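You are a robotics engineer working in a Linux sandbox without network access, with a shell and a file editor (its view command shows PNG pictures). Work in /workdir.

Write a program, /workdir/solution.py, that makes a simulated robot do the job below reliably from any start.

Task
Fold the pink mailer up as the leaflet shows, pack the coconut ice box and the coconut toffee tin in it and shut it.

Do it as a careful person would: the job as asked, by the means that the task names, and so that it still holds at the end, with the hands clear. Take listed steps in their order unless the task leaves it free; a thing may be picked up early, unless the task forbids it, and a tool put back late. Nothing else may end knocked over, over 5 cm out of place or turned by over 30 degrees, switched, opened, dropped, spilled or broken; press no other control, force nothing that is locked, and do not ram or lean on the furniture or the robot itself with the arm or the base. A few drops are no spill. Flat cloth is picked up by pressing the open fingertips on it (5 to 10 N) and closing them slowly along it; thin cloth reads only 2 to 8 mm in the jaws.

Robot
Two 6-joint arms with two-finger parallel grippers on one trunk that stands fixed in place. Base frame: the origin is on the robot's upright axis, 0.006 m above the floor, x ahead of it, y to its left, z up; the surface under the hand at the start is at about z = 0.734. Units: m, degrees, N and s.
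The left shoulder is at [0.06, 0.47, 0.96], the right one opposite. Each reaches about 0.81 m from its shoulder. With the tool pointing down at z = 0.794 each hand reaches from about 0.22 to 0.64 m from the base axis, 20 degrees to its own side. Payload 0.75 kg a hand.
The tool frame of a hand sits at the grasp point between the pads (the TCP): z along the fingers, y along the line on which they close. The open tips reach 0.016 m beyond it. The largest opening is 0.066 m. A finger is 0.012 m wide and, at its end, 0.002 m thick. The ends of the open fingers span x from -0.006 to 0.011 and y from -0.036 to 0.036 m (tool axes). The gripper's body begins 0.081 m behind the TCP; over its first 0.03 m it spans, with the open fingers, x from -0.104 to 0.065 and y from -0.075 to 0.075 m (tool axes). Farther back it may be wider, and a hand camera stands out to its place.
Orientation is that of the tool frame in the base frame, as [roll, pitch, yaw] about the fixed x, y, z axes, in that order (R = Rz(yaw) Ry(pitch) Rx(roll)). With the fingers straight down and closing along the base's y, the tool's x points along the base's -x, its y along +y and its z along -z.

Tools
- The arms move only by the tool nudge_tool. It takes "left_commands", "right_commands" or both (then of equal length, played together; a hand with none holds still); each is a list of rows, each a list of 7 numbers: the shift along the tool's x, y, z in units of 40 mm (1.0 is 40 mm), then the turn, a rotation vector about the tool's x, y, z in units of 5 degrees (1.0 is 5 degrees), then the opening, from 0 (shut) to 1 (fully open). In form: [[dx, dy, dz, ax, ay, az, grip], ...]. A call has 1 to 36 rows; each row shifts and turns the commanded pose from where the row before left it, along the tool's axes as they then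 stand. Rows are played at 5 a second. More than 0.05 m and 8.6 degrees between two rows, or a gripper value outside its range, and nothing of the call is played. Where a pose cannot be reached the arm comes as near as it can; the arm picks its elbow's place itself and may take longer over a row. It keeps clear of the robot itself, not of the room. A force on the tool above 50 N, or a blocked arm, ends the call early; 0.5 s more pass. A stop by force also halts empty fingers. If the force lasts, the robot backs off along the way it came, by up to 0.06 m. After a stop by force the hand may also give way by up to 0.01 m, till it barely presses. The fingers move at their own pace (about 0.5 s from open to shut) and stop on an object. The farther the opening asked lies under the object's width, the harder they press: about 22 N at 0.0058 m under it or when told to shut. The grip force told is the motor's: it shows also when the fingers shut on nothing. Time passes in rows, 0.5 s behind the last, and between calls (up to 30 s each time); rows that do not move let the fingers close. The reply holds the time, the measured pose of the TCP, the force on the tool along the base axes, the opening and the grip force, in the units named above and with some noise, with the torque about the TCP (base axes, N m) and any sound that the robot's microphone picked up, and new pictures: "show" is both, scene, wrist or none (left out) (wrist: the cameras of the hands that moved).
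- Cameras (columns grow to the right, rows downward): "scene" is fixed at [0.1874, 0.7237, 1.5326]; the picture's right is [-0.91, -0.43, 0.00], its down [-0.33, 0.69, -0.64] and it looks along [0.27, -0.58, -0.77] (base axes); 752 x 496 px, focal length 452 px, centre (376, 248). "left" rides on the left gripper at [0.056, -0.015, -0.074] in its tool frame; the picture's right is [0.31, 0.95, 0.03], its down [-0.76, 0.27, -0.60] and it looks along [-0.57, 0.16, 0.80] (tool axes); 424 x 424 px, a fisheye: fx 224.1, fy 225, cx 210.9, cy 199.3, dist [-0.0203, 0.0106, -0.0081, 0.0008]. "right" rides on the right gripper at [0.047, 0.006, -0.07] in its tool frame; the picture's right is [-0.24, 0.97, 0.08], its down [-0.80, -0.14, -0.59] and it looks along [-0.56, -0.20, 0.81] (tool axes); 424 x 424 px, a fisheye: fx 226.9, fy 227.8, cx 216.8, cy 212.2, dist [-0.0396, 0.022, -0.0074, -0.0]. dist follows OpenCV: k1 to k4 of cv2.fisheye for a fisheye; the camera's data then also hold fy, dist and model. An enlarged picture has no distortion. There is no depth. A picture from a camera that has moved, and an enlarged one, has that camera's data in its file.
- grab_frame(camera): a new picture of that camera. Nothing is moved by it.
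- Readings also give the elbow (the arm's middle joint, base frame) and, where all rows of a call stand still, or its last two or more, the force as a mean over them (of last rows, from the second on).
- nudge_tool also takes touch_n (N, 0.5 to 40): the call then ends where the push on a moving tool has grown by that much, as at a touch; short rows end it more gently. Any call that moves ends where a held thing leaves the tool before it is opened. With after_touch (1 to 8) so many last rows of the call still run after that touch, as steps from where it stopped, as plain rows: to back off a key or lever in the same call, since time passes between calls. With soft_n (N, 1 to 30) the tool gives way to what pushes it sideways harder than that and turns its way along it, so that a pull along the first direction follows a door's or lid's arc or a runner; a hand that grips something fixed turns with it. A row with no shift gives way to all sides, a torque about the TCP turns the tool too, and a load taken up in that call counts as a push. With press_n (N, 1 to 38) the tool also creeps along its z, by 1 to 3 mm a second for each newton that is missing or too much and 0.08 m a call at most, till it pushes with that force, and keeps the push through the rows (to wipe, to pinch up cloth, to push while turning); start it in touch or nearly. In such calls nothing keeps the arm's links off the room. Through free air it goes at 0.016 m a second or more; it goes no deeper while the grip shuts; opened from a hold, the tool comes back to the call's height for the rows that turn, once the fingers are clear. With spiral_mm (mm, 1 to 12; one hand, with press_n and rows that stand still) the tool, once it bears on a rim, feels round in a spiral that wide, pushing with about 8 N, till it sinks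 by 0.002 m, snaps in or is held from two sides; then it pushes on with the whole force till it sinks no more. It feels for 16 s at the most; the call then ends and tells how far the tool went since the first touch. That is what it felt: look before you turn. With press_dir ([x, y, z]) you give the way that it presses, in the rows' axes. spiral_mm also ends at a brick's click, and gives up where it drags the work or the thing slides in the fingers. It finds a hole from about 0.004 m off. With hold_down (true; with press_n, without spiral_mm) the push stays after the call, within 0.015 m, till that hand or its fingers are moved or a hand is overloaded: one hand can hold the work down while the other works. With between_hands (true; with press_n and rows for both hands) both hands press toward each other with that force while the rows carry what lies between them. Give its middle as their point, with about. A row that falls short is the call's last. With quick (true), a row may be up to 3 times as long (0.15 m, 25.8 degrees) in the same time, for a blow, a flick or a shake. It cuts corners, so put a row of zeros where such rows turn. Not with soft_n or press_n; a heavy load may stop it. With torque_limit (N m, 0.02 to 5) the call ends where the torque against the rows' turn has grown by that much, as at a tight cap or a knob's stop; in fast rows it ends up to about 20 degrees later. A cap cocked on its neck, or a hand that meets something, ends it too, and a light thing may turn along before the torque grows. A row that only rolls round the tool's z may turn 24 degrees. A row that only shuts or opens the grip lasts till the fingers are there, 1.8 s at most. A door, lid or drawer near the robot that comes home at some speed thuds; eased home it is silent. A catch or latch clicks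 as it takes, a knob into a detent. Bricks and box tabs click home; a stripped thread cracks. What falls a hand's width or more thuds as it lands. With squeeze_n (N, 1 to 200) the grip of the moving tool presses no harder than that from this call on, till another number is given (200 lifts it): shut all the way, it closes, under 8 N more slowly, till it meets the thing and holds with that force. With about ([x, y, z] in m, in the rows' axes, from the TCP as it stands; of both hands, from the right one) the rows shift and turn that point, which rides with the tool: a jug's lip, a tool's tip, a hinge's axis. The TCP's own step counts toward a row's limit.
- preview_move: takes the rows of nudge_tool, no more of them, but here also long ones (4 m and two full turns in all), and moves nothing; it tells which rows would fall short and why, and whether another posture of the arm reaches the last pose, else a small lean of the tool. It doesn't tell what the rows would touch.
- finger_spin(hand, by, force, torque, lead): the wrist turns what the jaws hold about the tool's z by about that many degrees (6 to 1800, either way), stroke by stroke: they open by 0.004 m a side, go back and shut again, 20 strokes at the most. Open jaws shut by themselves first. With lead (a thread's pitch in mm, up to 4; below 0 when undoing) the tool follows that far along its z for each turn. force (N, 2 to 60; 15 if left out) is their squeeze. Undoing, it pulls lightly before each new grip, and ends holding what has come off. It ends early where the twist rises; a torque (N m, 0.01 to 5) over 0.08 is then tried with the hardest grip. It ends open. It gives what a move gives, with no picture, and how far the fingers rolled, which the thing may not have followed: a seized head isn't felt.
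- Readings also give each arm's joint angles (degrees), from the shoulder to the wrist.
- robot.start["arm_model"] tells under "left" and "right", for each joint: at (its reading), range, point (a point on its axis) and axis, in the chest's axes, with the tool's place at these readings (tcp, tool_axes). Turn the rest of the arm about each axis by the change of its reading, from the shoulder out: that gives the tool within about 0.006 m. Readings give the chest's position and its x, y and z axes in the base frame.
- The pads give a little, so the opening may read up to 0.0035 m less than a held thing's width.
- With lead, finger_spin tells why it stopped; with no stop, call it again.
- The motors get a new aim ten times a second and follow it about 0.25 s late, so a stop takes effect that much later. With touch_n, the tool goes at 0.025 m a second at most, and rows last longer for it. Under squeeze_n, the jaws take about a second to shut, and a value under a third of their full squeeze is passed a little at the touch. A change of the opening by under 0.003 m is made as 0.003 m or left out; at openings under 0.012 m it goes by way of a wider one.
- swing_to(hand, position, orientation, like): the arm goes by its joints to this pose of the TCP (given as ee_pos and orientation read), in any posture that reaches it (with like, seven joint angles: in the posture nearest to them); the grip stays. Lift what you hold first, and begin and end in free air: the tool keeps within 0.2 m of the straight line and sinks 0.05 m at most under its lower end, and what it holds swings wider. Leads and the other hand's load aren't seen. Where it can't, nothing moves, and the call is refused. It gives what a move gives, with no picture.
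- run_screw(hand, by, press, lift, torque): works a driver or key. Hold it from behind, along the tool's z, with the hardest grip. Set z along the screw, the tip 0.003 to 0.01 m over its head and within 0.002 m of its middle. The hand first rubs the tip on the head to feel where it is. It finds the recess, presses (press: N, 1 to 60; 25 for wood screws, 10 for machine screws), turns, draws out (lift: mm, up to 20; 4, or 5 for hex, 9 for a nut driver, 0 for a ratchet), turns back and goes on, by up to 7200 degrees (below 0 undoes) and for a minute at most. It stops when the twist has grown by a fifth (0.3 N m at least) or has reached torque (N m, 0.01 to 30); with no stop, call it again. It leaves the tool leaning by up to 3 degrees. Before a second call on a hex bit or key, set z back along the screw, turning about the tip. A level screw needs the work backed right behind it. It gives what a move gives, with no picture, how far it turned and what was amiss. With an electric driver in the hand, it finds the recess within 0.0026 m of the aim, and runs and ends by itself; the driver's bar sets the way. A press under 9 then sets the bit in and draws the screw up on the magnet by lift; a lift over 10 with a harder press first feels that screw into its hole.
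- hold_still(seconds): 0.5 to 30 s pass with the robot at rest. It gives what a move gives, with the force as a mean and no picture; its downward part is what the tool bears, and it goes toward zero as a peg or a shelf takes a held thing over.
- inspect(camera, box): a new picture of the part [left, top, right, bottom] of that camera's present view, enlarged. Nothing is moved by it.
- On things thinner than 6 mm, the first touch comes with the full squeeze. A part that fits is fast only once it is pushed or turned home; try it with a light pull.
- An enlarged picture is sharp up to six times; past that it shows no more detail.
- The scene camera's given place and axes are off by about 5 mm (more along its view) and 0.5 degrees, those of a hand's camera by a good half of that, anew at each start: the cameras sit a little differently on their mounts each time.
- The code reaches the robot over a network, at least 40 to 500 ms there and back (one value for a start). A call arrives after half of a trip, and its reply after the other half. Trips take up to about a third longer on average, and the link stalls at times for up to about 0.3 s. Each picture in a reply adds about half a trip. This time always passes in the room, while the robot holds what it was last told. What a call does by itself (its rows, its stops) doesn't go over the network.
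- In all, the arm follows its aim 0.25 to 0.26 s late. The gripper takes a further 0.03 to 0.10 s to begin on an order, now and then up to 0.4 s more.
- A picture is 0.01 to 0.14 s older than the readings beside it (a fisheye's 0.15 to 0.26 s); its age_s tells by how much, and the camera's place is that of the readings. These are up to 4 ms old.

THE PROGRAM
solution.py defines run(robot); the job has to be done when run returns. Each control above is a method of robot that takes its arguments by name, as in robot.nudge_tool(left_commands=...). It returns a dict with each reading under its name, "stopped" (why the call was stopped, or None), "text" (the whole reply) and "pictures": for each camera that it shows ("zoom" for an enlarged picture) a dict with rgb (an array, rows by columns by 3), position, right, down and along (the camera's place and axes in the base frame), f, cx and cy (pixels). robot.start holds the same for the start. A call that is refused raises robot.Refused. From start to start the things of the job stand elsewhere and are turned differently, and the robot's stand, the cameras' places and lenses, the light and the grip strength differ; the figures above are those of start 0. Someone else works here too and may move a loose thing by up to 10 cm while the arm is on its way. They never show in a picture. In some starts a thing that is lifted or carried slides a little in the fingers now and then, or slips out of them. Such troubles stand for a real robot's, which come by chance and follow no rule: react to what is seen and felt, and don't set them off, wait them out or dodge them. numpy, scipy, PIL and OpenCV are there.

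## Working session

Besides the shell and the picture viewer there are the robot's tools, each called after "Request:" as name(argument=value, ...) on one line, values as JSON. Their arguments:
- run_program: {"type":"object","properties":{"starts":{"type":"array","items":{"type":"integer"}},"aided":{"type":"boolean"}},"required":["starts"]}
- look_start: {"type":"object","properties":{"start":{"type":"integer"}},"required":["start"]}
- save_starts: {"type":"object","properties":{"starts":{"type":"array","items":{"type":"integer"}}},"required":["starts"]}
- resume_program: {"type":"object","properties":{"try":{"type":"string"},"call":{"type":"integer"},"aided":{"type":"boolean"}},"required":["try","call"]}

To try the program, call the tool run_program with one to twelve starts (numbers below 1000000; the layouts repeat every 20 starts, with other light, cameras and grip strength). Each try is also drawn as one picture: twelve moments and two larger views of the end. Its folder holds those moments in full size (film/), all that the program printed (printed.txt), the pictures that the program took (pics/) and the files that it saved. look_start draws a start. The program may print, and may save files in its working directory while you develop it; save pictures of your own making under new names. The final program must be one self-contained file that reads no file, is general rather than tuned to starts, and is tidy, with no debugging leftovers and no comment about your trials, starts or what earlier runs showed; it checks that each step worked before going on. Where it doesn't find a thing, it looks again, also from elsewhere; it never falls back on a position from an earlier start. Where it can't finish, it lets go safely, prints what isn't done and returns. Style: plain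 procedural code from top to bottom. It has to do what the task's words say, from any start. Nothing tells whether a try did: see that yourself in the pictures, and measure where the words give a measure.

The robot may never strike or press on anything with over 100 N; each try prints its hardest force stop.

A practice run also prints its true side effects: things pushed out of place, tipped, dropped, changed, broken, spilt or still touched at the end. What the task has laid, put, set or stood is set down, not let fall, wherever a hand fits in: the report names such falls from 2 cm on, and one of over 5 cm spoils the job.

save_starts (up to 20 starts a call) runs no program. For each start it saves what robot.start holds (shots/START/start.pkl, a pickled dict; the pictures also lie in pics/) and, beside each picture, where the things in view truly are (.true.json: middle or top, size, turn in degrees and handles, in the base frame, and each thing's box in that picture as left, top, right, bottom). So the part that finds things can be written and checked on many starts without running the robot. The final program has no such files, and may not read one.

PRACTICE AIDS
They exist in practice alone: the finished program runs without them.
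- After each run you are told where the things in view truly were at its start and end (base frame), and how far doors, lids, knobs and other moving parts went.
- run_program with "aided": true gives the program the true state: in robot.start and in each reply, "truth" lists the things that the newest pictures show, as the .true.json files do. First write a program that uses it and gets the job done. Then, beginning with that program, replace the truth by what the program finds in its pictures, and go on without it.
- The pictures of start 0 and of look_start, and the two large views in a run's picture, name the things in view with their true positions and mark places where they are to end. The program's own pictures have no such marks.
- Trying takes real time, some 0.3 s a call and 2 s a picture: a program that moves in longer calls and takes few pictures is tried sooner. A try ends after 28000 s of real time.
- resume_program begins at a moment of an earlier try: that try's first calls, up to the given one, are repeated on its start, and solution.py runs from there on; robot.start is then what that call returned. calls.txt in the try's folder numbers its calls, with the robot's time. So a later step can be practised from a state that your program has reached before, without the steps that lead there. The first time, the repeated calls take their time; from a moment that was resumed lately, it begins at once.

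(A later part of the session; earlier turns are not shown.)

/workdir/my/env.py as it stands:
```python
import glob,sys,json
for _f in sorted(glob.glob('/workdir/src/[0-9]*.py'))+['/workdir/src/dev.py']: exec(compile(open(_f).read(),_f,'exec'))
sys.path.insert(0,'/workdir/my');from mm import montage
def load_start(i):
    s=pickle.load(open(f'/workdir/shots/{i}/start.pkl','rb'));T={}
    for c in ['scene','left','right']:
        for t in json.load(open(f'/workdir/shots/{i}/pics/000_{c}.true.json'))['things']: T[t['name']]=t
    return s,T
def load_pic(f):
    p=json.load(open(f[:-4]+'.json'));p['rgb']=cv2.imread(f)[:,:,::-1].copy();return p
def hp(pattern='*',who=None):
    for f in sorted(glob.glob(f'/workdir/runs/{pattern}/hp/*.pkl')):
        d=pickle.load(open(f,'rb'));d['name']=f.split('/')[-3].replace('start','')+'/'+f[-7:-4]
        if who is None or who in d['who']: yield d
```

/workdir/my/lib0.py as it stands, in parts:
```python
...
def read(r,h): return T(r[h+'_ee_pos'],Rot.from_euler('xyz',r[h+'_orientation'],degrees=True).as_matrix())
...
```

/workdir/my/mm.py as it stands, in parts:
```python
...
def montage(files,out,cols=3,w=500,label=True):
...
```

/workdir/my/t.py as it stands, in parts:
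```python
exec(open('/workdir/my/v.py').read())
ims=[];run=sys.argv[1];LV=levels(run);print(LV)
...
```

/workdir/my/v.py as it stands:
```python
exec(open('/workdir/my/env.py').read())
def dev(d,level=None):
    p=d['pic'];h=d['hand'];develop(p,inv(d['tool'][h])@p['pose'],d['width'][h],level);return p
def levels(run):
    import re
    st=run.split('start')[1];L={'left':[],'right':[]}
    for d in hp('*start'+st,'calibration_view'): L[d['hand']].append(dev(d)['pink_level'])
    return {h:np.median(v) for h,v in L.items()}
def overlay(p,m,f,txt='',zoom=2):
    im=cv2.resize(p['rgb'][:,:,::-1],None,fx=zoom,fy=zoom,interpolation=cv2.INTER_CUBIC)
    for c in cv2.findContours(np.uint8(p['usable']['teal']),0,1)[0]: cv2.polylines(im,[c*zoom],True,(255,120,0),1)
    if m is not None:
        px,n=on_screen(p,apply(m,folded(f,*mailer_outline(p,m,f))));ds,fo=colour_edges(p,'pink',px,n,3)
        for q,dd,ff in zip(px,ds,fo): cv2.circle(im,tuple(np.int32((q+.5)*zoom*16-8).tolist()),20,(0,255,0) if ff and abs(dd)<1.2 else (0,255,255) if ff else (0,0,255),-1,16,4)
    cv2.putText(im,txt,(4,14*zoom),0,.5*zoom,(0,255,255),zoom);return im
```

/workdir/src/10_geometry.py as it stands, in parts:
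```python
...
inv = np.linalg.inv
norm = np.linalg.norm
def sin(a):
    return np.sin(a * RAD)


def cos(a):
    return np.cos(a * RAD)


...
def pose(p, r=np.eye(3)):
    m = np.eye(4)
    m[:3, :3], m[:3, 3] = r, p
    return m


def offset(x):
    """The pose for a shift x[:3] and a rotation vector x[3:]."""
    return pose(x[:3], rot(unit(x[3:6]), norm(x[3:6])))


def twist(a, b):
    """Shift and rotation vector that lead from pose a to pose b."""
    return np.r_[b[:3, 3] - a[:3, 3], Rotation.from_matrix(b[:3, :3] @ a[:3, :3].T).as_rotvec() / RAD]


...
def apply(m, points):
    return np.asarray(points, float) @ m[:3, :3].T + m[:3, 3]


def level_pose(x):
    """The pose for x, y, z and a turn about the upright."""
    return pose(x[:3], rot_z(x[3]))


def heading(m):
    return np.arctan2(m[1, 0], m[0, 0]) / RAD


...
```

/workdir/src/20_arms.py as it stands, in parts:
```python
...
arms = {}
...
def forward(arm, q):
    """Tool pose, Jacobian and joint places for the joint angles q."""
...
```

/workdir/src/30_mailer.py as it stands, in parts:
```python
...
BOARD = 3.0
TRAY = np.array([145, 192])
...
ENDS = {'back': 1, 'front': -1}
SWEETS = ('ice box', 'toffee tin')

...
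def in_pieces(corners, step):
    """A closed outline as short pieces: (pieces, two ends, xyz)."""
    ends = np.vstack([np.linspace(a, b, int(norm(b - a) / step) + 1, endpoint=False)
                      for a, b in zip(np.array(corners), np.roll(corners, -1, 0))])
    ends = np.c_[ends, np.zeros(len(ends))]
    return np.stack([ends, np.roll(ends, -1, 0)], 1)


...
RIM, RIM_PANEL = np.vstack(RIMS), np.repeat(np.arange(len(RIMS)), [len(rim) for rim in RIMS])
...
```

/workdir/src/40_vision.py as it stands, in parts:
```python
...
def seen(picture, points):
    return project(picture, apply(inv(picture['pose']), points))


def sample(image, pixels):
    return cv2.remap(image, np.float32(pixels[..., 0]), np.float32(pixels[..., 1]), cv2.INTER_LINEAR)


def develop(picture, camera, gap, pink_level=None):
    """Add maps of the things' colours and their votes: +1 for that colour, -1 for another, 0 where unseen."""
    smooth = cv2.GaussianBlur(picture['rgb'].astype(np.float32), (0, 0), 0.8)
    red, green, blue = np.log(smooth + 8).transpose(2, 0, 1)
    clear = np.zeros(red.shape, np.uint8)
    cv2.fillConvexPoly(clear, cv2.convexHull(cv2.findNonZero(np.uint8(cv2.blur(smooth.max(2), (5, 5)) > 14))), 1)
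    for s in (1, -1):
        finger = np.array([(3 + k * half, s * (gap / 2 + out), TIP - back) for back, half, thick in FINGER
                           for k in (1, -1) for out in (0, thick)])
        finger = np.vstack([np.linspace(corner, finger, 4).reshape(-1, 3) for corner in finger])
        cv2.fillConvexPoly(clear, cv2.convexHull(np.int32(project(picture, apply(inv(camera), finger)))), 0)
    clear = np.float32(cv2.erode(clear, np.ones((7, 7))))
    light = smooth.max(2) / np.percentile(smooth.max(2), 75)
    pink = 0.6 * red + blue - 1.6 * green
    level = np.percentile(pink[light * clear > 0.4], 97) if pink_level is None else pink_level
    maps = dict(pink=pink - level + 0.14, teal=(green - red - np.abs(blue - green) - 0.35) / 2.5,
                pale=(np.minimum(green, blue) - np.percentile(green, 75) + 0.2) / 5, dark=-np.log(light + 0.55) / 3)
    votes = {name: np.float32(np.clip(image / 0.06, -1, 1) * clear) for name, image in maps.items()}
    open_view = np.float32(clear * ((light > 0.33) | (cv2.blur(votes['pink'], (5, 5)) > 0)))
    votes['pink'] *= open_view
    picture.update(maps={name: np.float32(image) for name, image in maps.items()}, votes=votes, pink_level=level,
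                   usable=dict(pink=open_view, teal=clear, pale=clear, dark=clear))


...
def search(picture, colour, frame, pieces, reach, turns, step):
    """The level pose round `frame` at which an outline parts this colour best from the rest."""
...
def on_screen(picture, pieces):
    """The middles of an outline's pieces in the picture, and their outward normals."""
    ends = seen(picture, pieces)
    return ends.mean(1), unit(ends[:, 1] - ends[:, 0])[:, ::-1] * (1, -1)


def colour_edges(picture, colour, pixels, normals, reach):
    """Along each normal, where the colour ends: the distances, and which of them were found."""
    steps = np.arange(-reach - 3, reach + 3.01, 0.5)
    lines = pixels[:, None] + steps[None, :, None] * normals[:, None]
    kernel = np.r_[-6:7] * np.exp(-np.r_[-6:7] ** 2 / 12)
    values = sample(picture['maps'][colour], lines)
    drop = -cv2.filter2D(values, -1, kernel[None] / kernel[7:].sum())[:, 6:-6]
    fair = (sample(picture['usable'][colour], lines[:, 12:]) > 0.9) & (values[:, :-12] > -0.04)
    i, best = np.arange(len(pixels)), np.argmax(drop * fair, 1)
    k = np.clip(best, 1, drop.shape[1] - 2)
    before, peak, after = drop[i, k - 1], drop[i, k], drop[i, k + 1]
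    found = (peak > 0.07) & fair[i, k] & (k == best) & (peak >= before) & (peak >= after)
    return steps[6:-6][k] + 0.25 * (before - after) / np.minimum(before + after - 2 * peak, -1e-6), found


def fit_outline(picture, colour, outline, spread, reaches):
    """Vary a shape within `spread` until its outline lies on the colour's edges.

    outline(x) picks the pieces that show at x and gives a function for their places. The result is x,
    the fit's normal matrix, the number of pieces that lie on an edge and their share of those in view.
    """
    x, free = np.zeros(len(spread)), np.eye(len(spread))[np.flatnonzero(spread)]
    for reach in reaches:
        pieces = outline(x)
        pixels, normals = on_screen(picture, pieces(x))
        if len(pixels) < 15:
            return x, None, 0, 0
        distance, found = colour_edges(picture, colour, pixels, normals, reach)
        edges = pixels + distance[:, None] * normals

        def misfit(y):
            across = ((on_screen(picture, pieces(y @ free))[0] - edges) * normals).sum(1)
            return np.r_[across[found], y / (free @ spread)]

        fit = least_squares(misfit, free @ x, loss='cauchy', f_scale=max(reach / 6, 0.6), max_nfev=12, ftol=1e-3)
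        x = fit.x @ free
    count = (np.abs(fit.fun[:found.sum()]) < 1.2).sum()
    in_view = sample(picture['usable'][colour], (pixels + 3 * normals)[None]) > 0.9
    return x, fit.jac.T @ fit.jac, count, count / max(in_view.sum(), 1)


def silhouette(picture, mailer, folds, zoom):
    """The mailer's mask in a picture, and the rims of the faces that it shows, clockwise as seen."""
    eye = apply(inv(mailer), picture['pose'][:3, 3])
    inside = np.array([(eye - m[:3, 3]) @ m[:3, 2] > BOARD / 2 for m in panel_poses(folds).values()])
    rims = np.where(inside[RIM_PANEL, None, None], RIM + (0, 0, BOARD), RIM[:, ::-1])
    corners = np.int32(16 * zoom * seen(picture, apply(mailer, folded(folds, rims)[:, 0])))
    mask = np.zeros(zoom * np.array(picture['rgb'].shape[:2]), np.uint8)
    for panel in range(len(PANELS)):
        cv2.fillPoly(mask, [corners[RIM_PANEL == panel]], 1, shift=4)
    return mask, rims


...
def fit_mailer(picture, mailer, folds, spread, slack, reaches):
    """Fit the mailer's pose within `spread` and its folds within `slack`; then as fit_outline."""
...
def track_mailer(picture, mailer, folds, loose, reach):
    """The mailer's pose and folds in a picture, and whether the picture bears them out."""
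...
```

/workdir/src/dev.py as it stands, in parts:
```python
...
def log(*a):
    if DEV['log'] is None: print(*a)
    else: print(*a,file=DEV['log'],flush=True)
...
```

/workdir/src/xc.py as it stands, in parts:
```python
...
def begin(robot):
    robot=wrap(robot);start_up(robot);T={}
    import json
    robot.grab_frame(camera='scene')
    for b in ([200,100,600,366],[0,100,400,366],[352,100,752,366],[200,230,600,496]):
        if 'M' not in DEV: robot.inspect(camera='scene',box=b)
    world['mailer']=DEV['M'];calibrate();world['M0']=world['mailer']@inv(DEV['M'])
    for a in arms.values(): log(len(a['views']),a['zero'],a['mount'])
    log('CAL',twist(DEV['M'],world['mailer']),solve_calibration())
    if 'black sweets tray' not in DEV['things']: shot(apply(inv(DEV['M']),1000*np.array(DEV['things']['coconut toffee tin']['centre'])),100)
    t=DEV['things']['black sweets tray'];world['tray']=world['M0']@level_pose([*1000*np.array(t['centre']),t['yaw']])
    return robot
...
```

View /workdir/my/a.png

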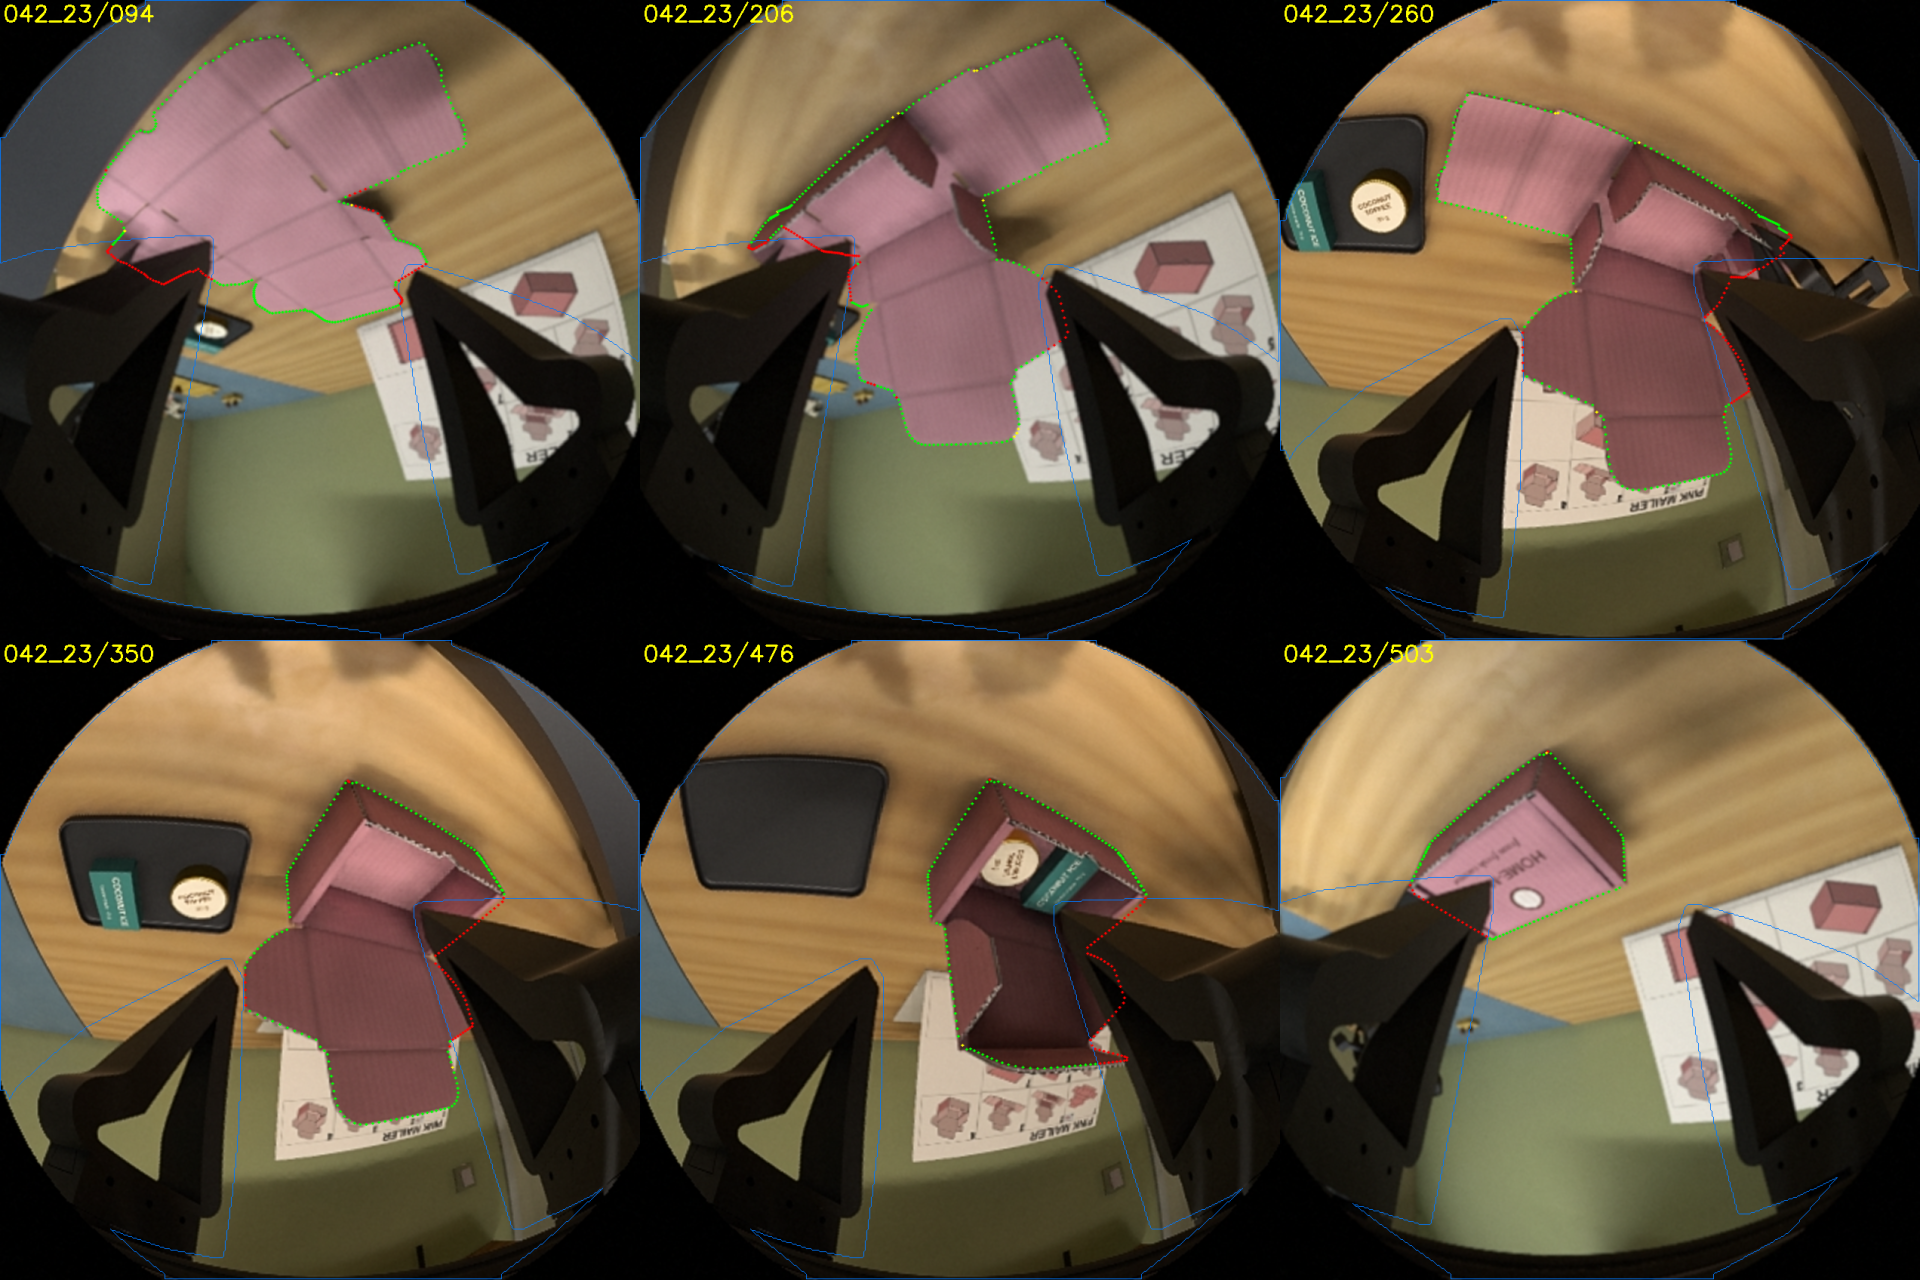

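```bash
cd /workdir && python3 - <<'EOF'
s=open('src/40_vision.py').read()
s=s.replace('''    return steps[6:-6][k] + 0.25 * (before - after) / np.minimum(before + after - 2 * peak, -1e-6), found
''','''    light = sample(picture['light'], lines) + 0.05
    glare = 0.8 * np.log(light[i, k + 12] / light[i, k])        # blur moves a change of colour to the darker side
    return steps[6:-6][k] + 0.25 * (before - after) / np.minimum(before + after - 2 * peak, -1e-6) + glare, found
''')
s=s.replace("votes=votes, pink_level=level,\n                   usable","votes=votes, pink_level=level,\n                   light=np.float32(light), usable")
s=s.replace('''        edges = pixels + distance[:, None] * normals

        def misfit(y):
            across = ((on_screen(picture, pieces(y @ free))[0] - edges) * normals).sum(1)
            return np.r_[across[found], y / (free @ spread)]

        fit = least_squares(misfit, free @ x, loss='cauchy', f_scale=max(reach / 6, 0.6), max_nfev=12, ftol=1e-3)
        x = fit.x @ free
    count = (np.abs(fit.fun[:found.sum()]) < 1.2).sum()
''','''        edges, usual = pixels + distance[:, None] * normals, max(reach / 6, 0.7)

        def misfit(y):
            across = ((on_screen(picture, pieces(y @ free))[0] - edges) * normals).sum(1)[found] / usual
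            return np.r_[usual * np.sign(across) * np.sqrt(np.log1p(across ** 2)), y / (free @ spread)]

        fit = least_squares(misfit, free @ x, x_scale=free @ spread, max_nfev=15, ftol=1e-3)
        x = fit.x @ free
    count = (np.abs(fit.fun[:found.sum()]) < 0.85).sum()
''')
s=s.replace("RIM + (0, 0, BOARD), RIM[:, ::-1])","RIM + (0, 0, BOARD), RIM[:, ::-1] + (0, 0, 0.7))")
open('src/40_vision.py','w').write(s)
EOF
cat > my/vt.py <<'EOF'
exec(open('/workdir/my/v.py').read())
for run in sys.argv[1:]:
  LV=levels(run);S={}
  for d in hp(run,'look'):
    p=dev(d,LV[d['hand']]);w=d['world'];h=d['hand'];F=dict(w['folds'])
    for k,v in d['tr'].items():
        if k.split()[-1] in('outer','inner','top') and abs(F.get(k,0)-v)>12: F[k]=v
    m,f,c,s=track_mailer(p,w['mailer'],F,d['panels'],110);e=twist(w['M0']@d['M'],m)[[0,1,5]]
    kind=h[0]+('box' if F.get(h+' outer',0)>80 else 'half' if F.get(h+' outer',0)>10 else 'walls' if F.get('front') else 'flat')
    if s<.8 or norm(e)>5.5: print('   ',d['name'],kind,e,c,round(s,2),d['panels'])
    else: S.setdefault(kind,[]).append(np.r_[e,s*100])
  print(run,' '.join(f'{k}{np.mean(v,0)}' for k,v in sorted(S.items())).replace('  ',' '),flush=True)
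EOF
(python3 my/vt.py 042_start23 042_start26 041_start22 039_start9 035_start9 042_start34 >/tmp/a & python3 my/vt.py 040_start22 040_start21 034_start2 034_start9 033_start4 > /tmp/b; wait; cat /tmp/a /tmp/b)
```

```text
042_start23 lbox[ 1.9 -0. -0.1 92.3] lflat[ 0.9 0.6 0.3 95.3] lwalls[ 1.1 0.3 0.3 94. ] rbox[ 1.3 2.1 0.5 94.2] rwalls[ 1.  1.7 0.3 92.5]
    042_26/403 rhalf [2.  2.3 0.9] 123 0.79 ()
    042_26/427 rhalf [2.1 2.1 0.9] 115 0.76 ()
042_start26 lbox[ 1.  0.9 -0.6 96.6] lflat[ 0.7 0.9 0.4 98.8] lhalf[ 1.2 -0.5 0.2 95.3] lwalls[ 1.  0.4 0.5 98.6] rbox[ 2.1 2.2 0.5 82.5] rhalf[ 1.9 1.8 0.9 95.9] rwalls[ 1.2 1.4 0.7 89.4]
    041_22/277 rwalls [2.9 3.5 0. ] 147 0.68 ('right outer', 'right inner')
    041_22/324 lbox [-0.9 -2.6 -1.1] 124 0.76 ('left outer', 'left inner')
041_start22 lbox[-1.  0.1 -0.9 91. ] lwalls[-1.9 0.7 -0.7 93.8] rwalls[ 2.1 3.9 -0.3 90.7]
    039_9/439 lbox [ 0.8  0.1 -0.2] 108 0.78 ()
    039_9/455 lbox [ 0.6 -0.3  0.5] 107 0.79 ('left wing',)
039_start9 lbox[ 0.9 -0.4 0.3 90.5] rbox[ 0.4 2.  0.2 94.2]
    035_9/428 lbox [2.7 0.6 1.2] 121 0.73 ()
    035_9/484 rbox [-0.2  2.6  0.4] 89 0.65 ('lid',)
035_start9 lbox[ 1.4 -0.4 0.4 87.5] lwalls[ 0. -0.2 0.1 94.8] rbox[ 0.6 2.3 0.3 91.5] rwalls[ 1.  2.7 0.6 89.9]
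042_start34 lflat[ 0.3 -0.1 0.3 98.8]
    040_22/253 rbox [2.2 2.5 0.2] 128 0.74 ('right outer', 'right inner')
    040_22/411 rhalf [ 1.5  4.5 -0.1] 131 0.78 ('right wing',)
    040_22/416 rhalf [ 1.4  5.9 -0.2] 134 0.8 ()
    040_22/439 lwalls [-1.3  0.6 -0.3] 160 0.8 ('left wing',)
    040_22/444 rhalf [1.  6.  0.2] 127 0.75 ()
    040_22/476 rhalf [2.3 1.3 0.5] 82 0.6 ('lid',)
040_start22 lflat[-1.3 0.9 -0.1 98.7] lwalls[-1.6 0.6 -0.3 93.2] rhalf[ 1.6 3.  0.3 86.8] rwalls[ 1.8 4.  0.4 87.7]
040_start21 lflat[ 0.8 -0.6 -0.4 98.3] lwalls[ 0.2 -0.8 -0.5 94.6] rwalls[ 0. -0.2 -0.3 89.7]
    034_2/472 lwalls [-1.1  1.2  0.2] 126 0.77 ('lid',)
    034_2/477 rhalf [1.1 1.2 0.6] 98 0.77 ('lid',)
034_start2 lflat[-1.3 0.8 -0.3 98.4] lwalls[-0.9 0.5 -0.3 94.9] rhalf[ 1.1 2.4 0.2 88.9] rwalls[ 1.1 2.6 0.2 89.4]
    034_9/252 rhalf [ 2.4 44.2  1.3] 67 0.31 ('right outer', 'right inner')
    034_9/262 rhalf [ 3.6 -3.3 -0.5] 91 0.54 ()
    034_9/274 lwalls [0.6 0.9 0.7] 106 0.5 ()
    034_9/303 lwalls [ 1.1 -0.3  1. ] 168 0.75 ()
    034_9/402 rhalf [0.3 2.4 0.8] 128 0.79 ('right wing',)
    034_9/414 lwalls [0.5 0.9 0. ] 151 0.73 ()
    034_9/431 lwalls [ 0.7 -0.2  0. ] 183 0.77 ('left wing',)
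    034_9/436 rhalf [1.  0.4 0.7] 113 0.6 ()
    034_9/444 lwalls [0.9 0.1 0.5] 160 0.73 ()
    034_9/463 lwalls [0.2 0.5 0. ] 131 0.63 ('lid',)
    034_9/468 rhalf [-0.5  4.9  0.3] 109 0.71 ('lid',)
034_start9 lflat[ 0.4 0.1 0.2 98.3] lwalls[ 0.2 0.2 0.2 94. ] rhalf[ 0.3 2.3 0.8 90.8] rwalls[ 0.5 2.1 0.2 88.9]
    033_4/310 rhalf [0.4 3.3 0.7] 131 0.79 ()
    033_4/410 rhalf [ 2.4 -0.1  1.1] 102 0.72 ('lid',)
033_start4 lflat[ 1.5 0.4 0.2 93.3] lwalls[ 1.3 0.  0.5 95.5] rbox[ 1.3 2.8 0.7 90.8] rhalf[ 1.3 2.7 0.9 91.1] rwalls[-0.8 2.6 0.8 88.8]
```

```bash
cd /workdir && cat > my/t.py <<'EOF'
exec(open('/workdir/my/v.py').read())
np.set_printoptions(precision=2)
for run in sys.argv[1:]:
  LV=levels(run);S={};Q={}
  for d in hp(run,'look'):
    p=dev(d,LV[d['hand']]);w=d['world'];h=d['hand'];F=dict(w['folds'])
    if F.get('right outer'): break
    m,f,c,s=track_mailer(p,w['mailer'],F,d['panels'],110)
    slack={n:5 for n in f if F.get(n) or 'ear' in n and F.get('front')}
    m2,*_=fit_mailer(p,m,f,(50,50,20,5,5,30),slack,(5,4,3));t=w['M0']@d['M'];t[2,3]=m[2,3]
    kind=h[0]+('walls' if F.get('front') else 'flat')
    S.setdefault(kind,[]).append(twist(t,m2));Q[kind]=pickle.load(open(f"runs/{run}/st/{int(d['name'][-3:])}.pkl",'rb'))[0][h]['read'].round()
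  for k,v in S.items(): print(run,k,np.median(v,0),Q[k])
EOF
python3 my/t.py 042_start23 042_start26 040_start22 040_start21 034_start9 033_start4
```

```text
042_start23 lflat [ 1.09  0.5  -0.16 -0.06 -0.03  0.25] [ 18.  -4. 125.  26.  41. -58.]
042_start23 lwalls [ 1.24  0.23 -0.61  0.1  -0.64  0.68] [ 23. -18. 139.  20.  36. -42.]
042_start23 rwalls [ 1.72  1.67 -1.37 -0.01 -0.91  0.16] [63. 25. 83. -6. 45. 15.]
042_start26 lflat [ 0.7   0.78 -0.02 -0.04  0.    0.44] [ 16.  -7. 126.  26.  47. -64.]
042_start26 lwalls [0.96 0.52 0.71 0.04 0.11 0.56] [ 14. -21. 140.  24.  46. -57.]
042_start26 rwalls [ 1.91  1.29 -1.69  0.02 -0.75  0.71] [67. 30. 73. -5. 50. 23.]
040_start22 lflat [-1.34  0.88 -0.15 -0.09 -0.05 -0.14] [ 22.   2. 116.  28.  45. -52.]
040_start22 lwalls [-1.42  0.88 -0.65  0.13 -0.46 -0.08] [ 45.  -7. 126.  -1.  36.  12.]
040_start22 rwalls [ 3.23  3.91 -2.74 -0.01 -1.42  0.33] [ 56.  12. 102.  -2.  41.   7.]
040_start21 lflat [ 0.87 -0.81 -0.18 -0.04 -0.01 -0.54] [ 29.  -0. 119.  20.  37. -32.]
040_start21 lwalls [ 0.79 -0.81 -0.34  0.14  0.27 -0.08] [ 45.  -7. 127.   1.  32.   7.]
040_start21 rwalls [ 1.43 -0.37 -2.69  0.09 -1.41 -0.34] [ 58.  12. 103.  -6.  36.   9.]
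034_start9 lflat [ 0.55  0.12 -0.11 -0.01 -0.01  0.09] [ 17.  -4. 123.  29.  43. -54.]
034_start9 lwalls [-0.03  0.2   0.01  0.17  0.3   0.18] [ 21. -21. 139.  21.  38. -32.]
034_start9 rwalls [ 1.17  2.12 -1.6  -0.02 -0.51  0.11] [ 65.  27.  80. -12.  48.  21.]
033_start4 lflat [ 1.71  0.45 -0.2  -0.02 -0.06  0.24] [ 21.   1. 119.  24.  44. -57.]
033_start4 lwalls [ 0.86  0.89 -0.14  0.11 -0.01  0.62] [ 34. -14. 135.   9.  35. -20.]
033_start4 rwalls [ 1.04  2.24 -4.17 -0.6  -2.38  0.71] [ 65.  21.  90. -13.  44.  31.]
```

```bash
cd /workdir && python3 - <<'EOF'
s=open('src/40_vision.py').read()
s+='''def rounded(length, width, radius):
    """The clockwise outline of a rectangle with round corners."""
    return in_pieces([np.array(corner) * (length / 2 - radius, width / 2 - radius) + (radius * cos(a), radius * sin(a))
                      for k, corner in enumerate(((1, 1), (1, -1), (-1, -1), (-1, 1)))
                      for a in (np.arange(85, 0, -10) if radius else np.zeros(1)) - 90 * k], 5)


# colour, outline of the top, how far that colour runs down the sides, usual width, turns that look different
SHAPES = {'ice box': ('teal', rounded(90, 48, 0), 19, 48, range(0, 180, 9)),
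          'toffee tin': ('pale', rounded(51, 51, 25.5), 0, 55, [0]),
          'tray': ('dark', rounded(*TRAY, 18), 5, TRAY[1], range(0, 180, 6))}


def find_thing(picture, name, near, reach):
    """Look for a sweet or the tray, with its top at the height of `near` and within `reach` of it."""
    colour, top, depth, width, turns = SHAPES[name]
    frame = search(picture, colour, pose(near), top - (0, 0, depth / 2), reach, turns, 7)

    def outline(x):
        eye = apply(inv(frame @ offset(x)), picture['pose'][:3, 3])
        side_shows = np.cross(top[:, 1] - top[:, 0], eye - top[:, 0])[:, 2] > 0
        pieces = top - side_shows[:, None, None] * (0, 0, depth)
        return lambda y: apply(frame @ offset(y), pieces * (1 + y[6], 1 + y[6], 1))

    x, _, count, share = fit_outline(picture, colour, outline, np.array([20, 20, 0, 0, 0, 20 * (len(turns) > 1), 0.1]),
                                     (10, 6, 4, 3))
    if count < 0.55 * len(top) or share < 0.6 or abs(x[6]) > 0.15:
        return None
    frame = frame @ offset(x)
    return dict(pose=frame, top=frame[:3, 3], turn=heading(frame), width=width * (1 + x[6]),
                outline=apply(frame, top[:, 0] * (1 + x[6])), quality=(count / len(top), share))


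'''
open('src/40_vision.py','w').write(s)
EOF
cat > my/t.py <<'EOF'
exec(open('/workdir/my/v.py').read())
TN={'ice box':'coconut ice box','toffee tin':'coconut toffee tin','tray':'black sweets tray'}
for d in hp():
    if 'pack' not in d['who']: continue
    p=dev(d);w=d['world'];o=d['name']+' '+d['who'][-2][-6:];t0=time.time()
    for n in SHAPES:
        t=d['things'][TN[n]];M=w['M0']@level_pose([*1000*np.array(t['centre']),t['yaw']]);z=w['mailer'][2,3]
        r=find_thing(p,n,(450,-160,z+(12 if n=='tray' else 23)),260)
        o+=f' | {n[:4]} '+('-' if r is None else f"{(r['top']-M[:3,3])[:2]} {(r['turn']-heading(M)+90)%180-90 if n!='toffee tin' else 0:.0f} w{r['width']-1000*t['size'][1]:.1f} q{r['quality'][0]:.2f}")
    print(o.replace('  ',' '),f'{time.time()-t0:.1f}s')
EOF
python3 my/t.py
```

```text
033_4/270 sweets | ice - | toff [2.9 1.3] 0 w0.1 q1.00 | tray - 3.1s
033_4/272 _sweet | ice - | toff [5.1 2.1] 0 w-0.2 q0.58 | tray - 3.0s
033_4/290 sweets | ice - | toff [2.3 0.9] 0 w1.3 q1.00 | tray - 3.1s
033_4/294 _sweet | ice - | toff [2.1 2.5] 0 w-0.4 q1.00 | tray - 3.3s
033_8/270 sweets | ice [ 1.5 -1. ] 0 w1.1 q0.88 | toff [ 0.7 -1. ] 0 w-2.7 q1.00 | tray [ 0.7 -0.9] 0 w0.5 q1.00 3.2s
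033_8/272 _sweet | ice [2. 0.4] -0 w0.3 q0.95 | toff - | tray [1. 1.3] 0 w-3.8 q0.61 3.1s
033_8/290 sweets | ice [1.1 0.8] 1 w-1.3 q0.95 | toff [ 1.3 -0.7] 0 w-2.7 q1.00 | tray [ 1.5 -0.7] -0 w0.6 q1.00 3.0s
033_8/292 _sweet | ice - | toff [2. 1.1] 0 w-0.6 q1.00 | tray [ 2. -0.2] 0 w-1.3 q0.64 3.1s
034_1/312 sweets | ice [-0.6 -1.5] -1 w-1.0 q0.95 | toff [-1.4 -0.4] 0 w-2.4 q1.00 | tray [-1.  0.3] -0 w-1.7 q1.00 3.2s
034_1/315 _sweet | ice [-0.1 -0.6] -1 w-0.6 q1.00 | toff - | tray [-2.4 -3.5] -0 w-7.6 q0.67 3.2s
034_1/335 sweets | ice [ 0.5 -0.6] 0 w-2.6 q0.95 | toff [-1.4 -0.9] 0 w-2.4 q1.00 | tray [-1.3 -0.4] -0 w-1.7 q1.00 3.1s
034_1/340 _sweet | ice - | toff [-0.2 -1.3] 0 w-0.6 q1.00 | tray [1. 2.5] -0 w-7.1 q0.65 3.2s
034_2/327 sweets | ice - | toff - | tray - 3.3s
034_2/330 _sweet | ice [0.5 1.7] 0 w-0.2 q0.95 | toff [0.5 2.9] 0 w-1.4 q0.58 | tray [-0.9 3.4] 0 w-3.4 q0.61 3.1s
034_2/348 sweets | ice [1.9 3.5] 1 w-1.8 q0.90 | toff - | tray - 3.2s
034_2/351 _sweet | ice - | toff [1.1 2. ] 0 w-1.1 q0.75 | tray [0.8 0.6] -0 w-3.7 q0.60 3.3s
034_9/313 sweets | ice [2.7 0.2] 0 w0.0 q0.95 | toff [0.6 0.2] 0 w-0.7 q1.00 | tray [-8. -1.7] 0 w1.5 q0.70 3.1s
034_9/316 _sweet | ice [2.4 2.2] 0 w0.6 q1.00 | toff [2.2 1.3] 0 w0.8 q0.64 | tray [-5.7 -0.3] 0 w-0.6 q0.56 3.1s
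034_9/336 sweets | ice [0.5 1.1] 1 w-1.4 q0.97 | toff [0.6 0. ] 0 w-0.7 q1.00 | tray [-8. -1.8] 0 w1.5 q0.70 3.3s
034_9/339 _sweet | ice - | toff [1.2 1.2] 0 w0.4 q1.00 | tray [-6.6 -0.8] 0 w-0.9 q0.61 3.3s
035_9/326 sweets | ice [2.5 0.4] 1 w-0.0 q0.93 | toff [1. 0.1] 0 w-0.8 q1.00 | tray [-6.9 -3.1] 0 w1.3 q0.66 3.4s
035_9/329 _sweet | ice [1.8 2. ] 0 w0.7 q1.00 | toff [2.3 1.2] 0 w0.7 q0.64 | tray [-5.2 -1.7] 0 w-1.0 q0.56 3.5s
035_9/349 sweets | ice [1.1 1.9] -0 w-1.1 q0.97 | toff [1.3 0.2] 0 w-0.7 q1.00 | tray [-6.8 -3.1] -0 w1.1 q0.69 3.3s
035_9/354 _sweet | ice - | toff [0.9 1.3] 0 w0.5 q1.00 | tray [7.9 5.1] 0 w-1.3 q0.59 3.3s
036_9/329 sweets | ice [2.6 0.3] 1 w0.1 q0.95 | toff [ 0.9 -0.1] 0 w-0.9 q1.00 | tray - 3.1s
036_9/332 _sweet | ice [1.7 2.3] 0 w0.6 q0.98 | toff - | tray [-5. -1.3] 0 w-0.8 q0.56 3.2s
036_9/356 sweets | ice [-1.3 0.6] 0 w-1.6 q0.95 | toff [0.9 1.3] 0 w-0.8 q1.00 | tray [-6.9 -2.7] 0 w1.6 q0.70 3.1s
036_9/361 _sweet | ice [-0.6 -3.4] -0 w-2.9 q0.57 | toff [1.3 1.9] 0 w0.5 q1.00 | tray - 3.0s
038_9/326 sweets | ice [2.4 0.7] 1 w0.1 q0.91 | toff [0.8 0.3] 0 w-0.9 q1.00 | tray [7.1 4.1] 0 w1.7 q0.59 3.1s
038_9/329 _sweet | ice [1.7 2.5] 0 w0.6 q0.98 | toff - | tray [-4.9 -0.7] 0 w-0.3 q0.56 3.0s
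038_9/353 sweets | ice [0.4 1.7] -0 w-1.2 q0.95 | toff [1. 0.2] 0 w-0.7 q1.00 | tray [-6.8 -2.8] 0 w1.4 q0.73 3.3s
038_9/356 _sweet | ice - | toff [1.4 0.7] 0 w0.5 q1.00 | tray [-6. -2.6] -0 w-1.0 q0.56 3.2s
039_9/326 sweets | ice [2.8 1. ] 1 w0.2 q0.93 | toff [1.1 0.4] 0 w-0.8 q1.00 | tray [7.4 4.3] 0 w1.7 q0.60 3.2s
039_9/329 _sweet | ice [1.7 2.4] 0 w0.5 q0.98 | toff - | tray [-5.1 -1. ] 0 w-0.6 q0.56 3.3s
039_9/360 sweets | ice [-0.3 2. ] -0 w-0.3 q0.95 | toff [ 0.5 -0. ] 0 w-0.8 q1.00 | tray [-7.4 -3. ] 0 w1.4 q0.70 3.1s
039_9/363 _sweet | ice - | toff [1.4 0.9] 0 w0.4 q1.00 | tray [-5.8 -2.1] -0 w-0.9 q0.58 3.3s
040_22/314 sweets | ice - | toff - | tray - 3.3s
040_22/317 _sweet | ice [1.4 3.7] 0 w-0.1 q0.74 | toff [0.9 4.3] 0 w-1.6 q0.56 | tray - 3.2s
040_22/346 sweets | ice - | toff - | tray - 3.2s
040_22/349 _sweet | ice - | toff [1.4 2.4] 0 w-1.1 q0.75 | tray - 3.2sTraceback (most recent call last):
  File "/workdir/my/t.py", line 7, in <module>
    t=d['things'][TN[n]];M=w['M0']@level_pose([*1000*np.array(t['centre']),t['yaw']]);z=w['mailer'][2,3]
      ~~~~~~~~~~~^^^^^^^
KeyError: 'black sweets tray'
```

```bash
cd /workdir && cat > my/t.py <<'EOF'
exec(open('/workdir/my/v.py').read())
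print([ (i,[round(1000*x) for x in load_start(i)[1].get('black sweets tray',{'size':[]})['size'][:2]]) for i in list(range(20))+[22,26,29,31,42,62]])
ims=[]
for d in hp('033_start4','pack'):
    p=dev(d);ims.append(p['rgb'][:,:,::-1].copy())
    if len(ims)<4:
        for c in('teal','dark'): ims.append(cv2.applyColorMap(np.uint8(np.clip((p['maps'][c]+.3)*420,0,255)),cv2.COLORMAP_TURBO))
montage(ims,'my/a.png',6,320)
EOF
python3 my/t.py
```

```text
[(0, [145, 192]), (1, []), (2, []), (3, [146, 186]), (4, [155, 210]), (5, []), (6, []), (7, []), (8, [147, 198]), (9, [158, 188]), (10, [142, 208]), (11, []), (12, [157, 203]), (13, []), (14, [143, 196]), (15, [148, 214]), (16, [146, 191]), (17, []), (18, [145, 202]), (19, []), (22, []), (26, [146, 206]), (29, [158, 188]), (31, []), (42, []), (62, [])]
```

View /workdir/my/a.png

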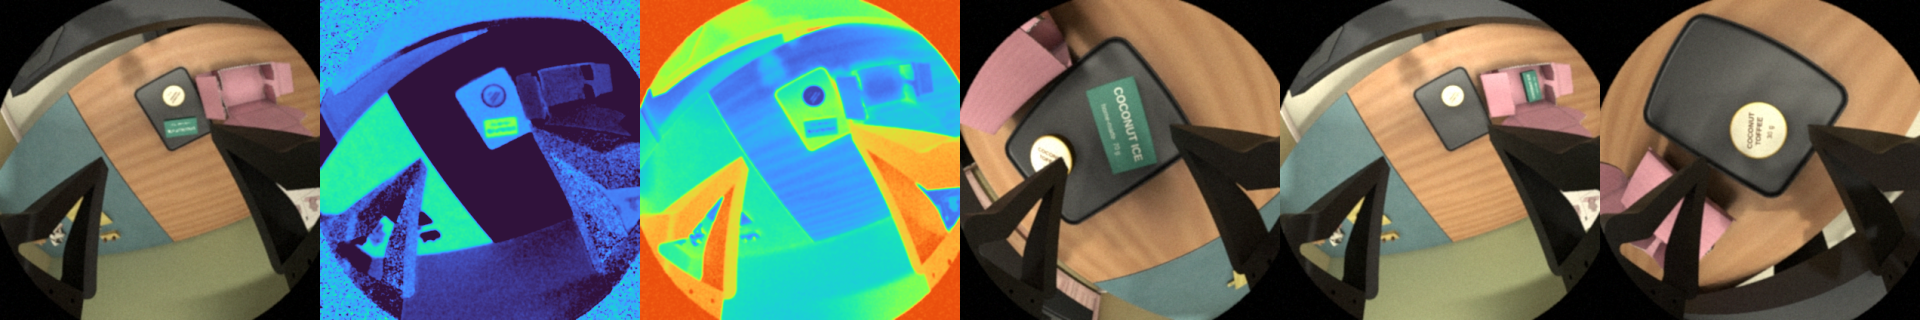

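```bash
cd /workdir && python3 - <<'EOF'
s=open('src/40_vision.py').read()
s=s.replace("teal=(green - red - np.abs(blue - green) - 0.35) / 2.5","teal=(green - red - np.abs(blue - green) / 2 - 0.25) / 2.5")
a=s.index("# colour, outline of the top")
s=s[:a]+'''# colour, outline of the top, how far that colour runs down the sides, usual width, turns that look different
SHAPES = {'ice box': ('teal', rounded(90, 48, 0), 19, 48, range(0, 180, 9)),
          'toffee tin': ('pale', rounded(51, 51, 25.5), 0, 55.5, [0]),
          'tray': ('dark', rounded(200, 150, 18), 5, 150, range(0, 180, 9))}


def find_thing(picture, name, near, reach):
    """Look for a sweet or the tray, with its top at the height of `near` and within `reach` of it."""
    colour, top, depth, width, turns = SHAPES[name]
    frame = search(picture, colour, pose(near), top - (0, 0, depth / 2), reach, turns, 5 + width // 25)

    def sized(pieces, x):
        return apply(frame @ offset(x), pieces * (1 + x[6] + x[7], 1 + x[6], 1))

    def outline(x):
        eye = apply(inv(frame @ offset(x)), picture['pose'][:3, 3])
        side_shows = np.cross(top[:, 1] - top[:, 0], eye - top[:, 0])[:, 2] > 0
        return lambda y: sized(top - side_shows[:, None, None] * (0, 0, depth), y)

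    oblong = len(turns) > 1
    x, _, count, share = fit_outline(picture, colour, outline, np.array([20, 20, 0, 0, 0, 20 * oblong, 0.1, 0.1 * oblong]),
                                     (12, 8, 5, 3))
    if count < 0.55 * len(top) or share < 0.65 or np.abs(x[6:]).max() > 0.18:
        return None
    return dict(top=apply(frame, x[:3]), turn=heading(frame @ offset(x)), width=width * (1 + x[6]),
                outline=sized(top[:, 0], x), shown=count / len(top))


'''
open('src/40_vision.py','w').write(s)
EOF
cat > my/it.py <<'EOF'
exec(open('/workdir/my/v.py').read())
TN={'ice box':'coconut ice box','toffee tin':'coconut toffee tin','tray':'black sweets tray'}
for run in sys.argv[1:]:
  for d in hp(run,'pack'):
    p=dev(d);w=d['world'];o=d['name']+' '+d['who'][-2][-6:];t0=time.time()
    for n in SHAPES:
        if TN[n] not in d['things']: continue
        t=d['things'][TN[n]];M=w['M0']@level_pose([*1000*np.array(t['centre']),t['yaw']+90*(n=='tray')]);z=w['mailer'][2,3]
        r=find_thing(p,n,(450,-160,z+(12 if n=='tray' else 23)),260)
        o+=f' | {n[:4]} '+('-' if r is None else f"{(r['top']-M[:3,3])[:2]} {(r['turn']-heading(M)+90)%180-90 if n!='toffee tin' else 0:.0f} w{r['width']-1000*min(t['size'][:2]):.1f} q{r['shown']:.2f}")
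    print(o.replace('  ',' '),f'{time.time()-t0:.1f}s')
EOF
python3 my/it.py 033_start4 039_start9 042_start23 042_start26 > /tmp/a &
cat > my/t.py <<'EOF'
exec(open('/workdir/my/dry.py').read());exec(open('/workdir/my/v.py').read().split('\n',1)[1])
d=[d for d in hp('042_start23','pack')][0];p=dev(d);D=cv2.distanceTransform(np.pad(np.uint8(p['usable']['teal'])[1:-1,1:-1],1),2,5);a=arms['right']
P=[]
for i in range(20):
    T=load_start(i)[1]
    for n in SWEETS: c=1000*np.array(T['coconut '+n]['centre']);P+=[c+(60*cos(k),60*sin(k),0) for k in range(0,360,45)]
P=np.array(P);print(P.min(0),P.max(0));R=[]
for q in itertools.product((30,38,46),(5,15,25),(55,65,75,85),(0,),(60,70,80,90,100),(-15,0,15,30)):
    t=forward(a,np.array(q,float))[0]
    if t[2,3]<1015: continue
    p['pose']=t@a['camera'];m=sample(D,seen(p,P)[None]).min();R.append((round(float(m)),q,t[:3,3].round(),round(norm(P-p['pose'][:3,3],axis=1).max())))
for r in sorted([r for r in R if r[0]>12],key=lambda r:r[3])[:6]: print(r)
EOF
python3 my/t.py; wait; cat /tmp/a
```

```text
[ 199. -452.  745.] [668.  80. 762.]
033_4/270 sweets | ice [4.9 2.3] 1 w-1.8 q1.00 | toff [2.9 1.3] 0 w0.6 q1.00 | tray [3.2 1.5] 0 w1.3 q0.66 2.3s
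033_4/272 _sweet | ice [2.9 2.8] 0 w0.2 q1.00 | toff [5.1 2.1] 0 w0.3 q0.58 | tray [3.2 1.9] 0 w-2.4 q0.60 2.2s
033_4/290 sweets | ice [2.6 2.5] 1 w-5.2 q0.98 | toff [2.3 0.9] 0 w1.8 q1.00 | tray - 2.4s
033_4/294 _sweet | ice - | toff [2.1 2.5] 0 w0.1 q1.00 | tray [1.2 2.8] 0 w-2.2 q0.80 2.5s
039_9/326 sweets | ice [2.5 1. ] 1 w-0.3 q0.97 | toff [1.1 0.4] 0 w-0.3 q1.00 | tray [0.4 0.9] 0 w1.2 q0.90 2.3s
039_9/329 _sweet | ice [1.7 2.4] 0 w0.7 q0.98 | toff - | tray [1.8 2.4] 0 w-1.3 q0.77 2.3s
039_9/360 sweets | ice - | toff [ 0.5 -0. ] 0 w-0.4 q1.00 | tray [-0.3 0.5] 0 w1.0 q0.89 2.1s
039_9/363 _sweet | ice - | toff [1.4 0.9] 0 w0.9 q1.00 | tray [1.1 1.2] 0 w-1.2 q0.78 2.1s
042_23/353 sweets | ice [4.3 1.5] 1 w0.8 q1.00 | toff [0.8 0.9] 0 w-1.8 q0.78 | tray [0.8 1.2] -0 w1.8 q0.78 2.1s
042_23/356 _sweet | ice [2.9 1.2] 1 w0.0 q1.00 | toff [ 2. -0.2] 0 w0.7 q0.75 | tray [2.1 1.1] -0 w-2.0 q0.82 2.2s
042_23/377 sweets | ice [1.1 2.5] 0 w-3.3 q0.95 | toff [1.2 0.1] 0 w-1.8 q0.75 | tray [1. 0.6] -0 w1.7 q0.85 2.3s
042_23/380 _sweet | ice - | toff [1. 0.6] 0 w0.5 q1.00 | tray [1.6 1.4] -0 w-1.4 q0.68 2.1s
042_26/384 sweets | ice - | toff [1.8 0.7] 0 w-2.6 q0.67 | tray [ 16.2 -23.4] 3 w3.4 q0.60 2.1s
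042_26/387 _sweet | ice [1.9 2. ] 0 w-0.6 q0.97 | toff - | tray [ 4.7 -1.3] 0 w-1.7 q0.64 2.1s
042_26/406 sweets | ice [3.1 2.4] 1 w-3.8 q1.00 | toff [2.7 0.8] 0 w-2.5 q0.67 | tray [2.3 1. ] 0 w3.4 q0.60 2.1s
042_26/411 _sweet | ice - | toff [ 2.7 -1. ] 0 w-0.7 q1.00 | tray - 2.1s
```

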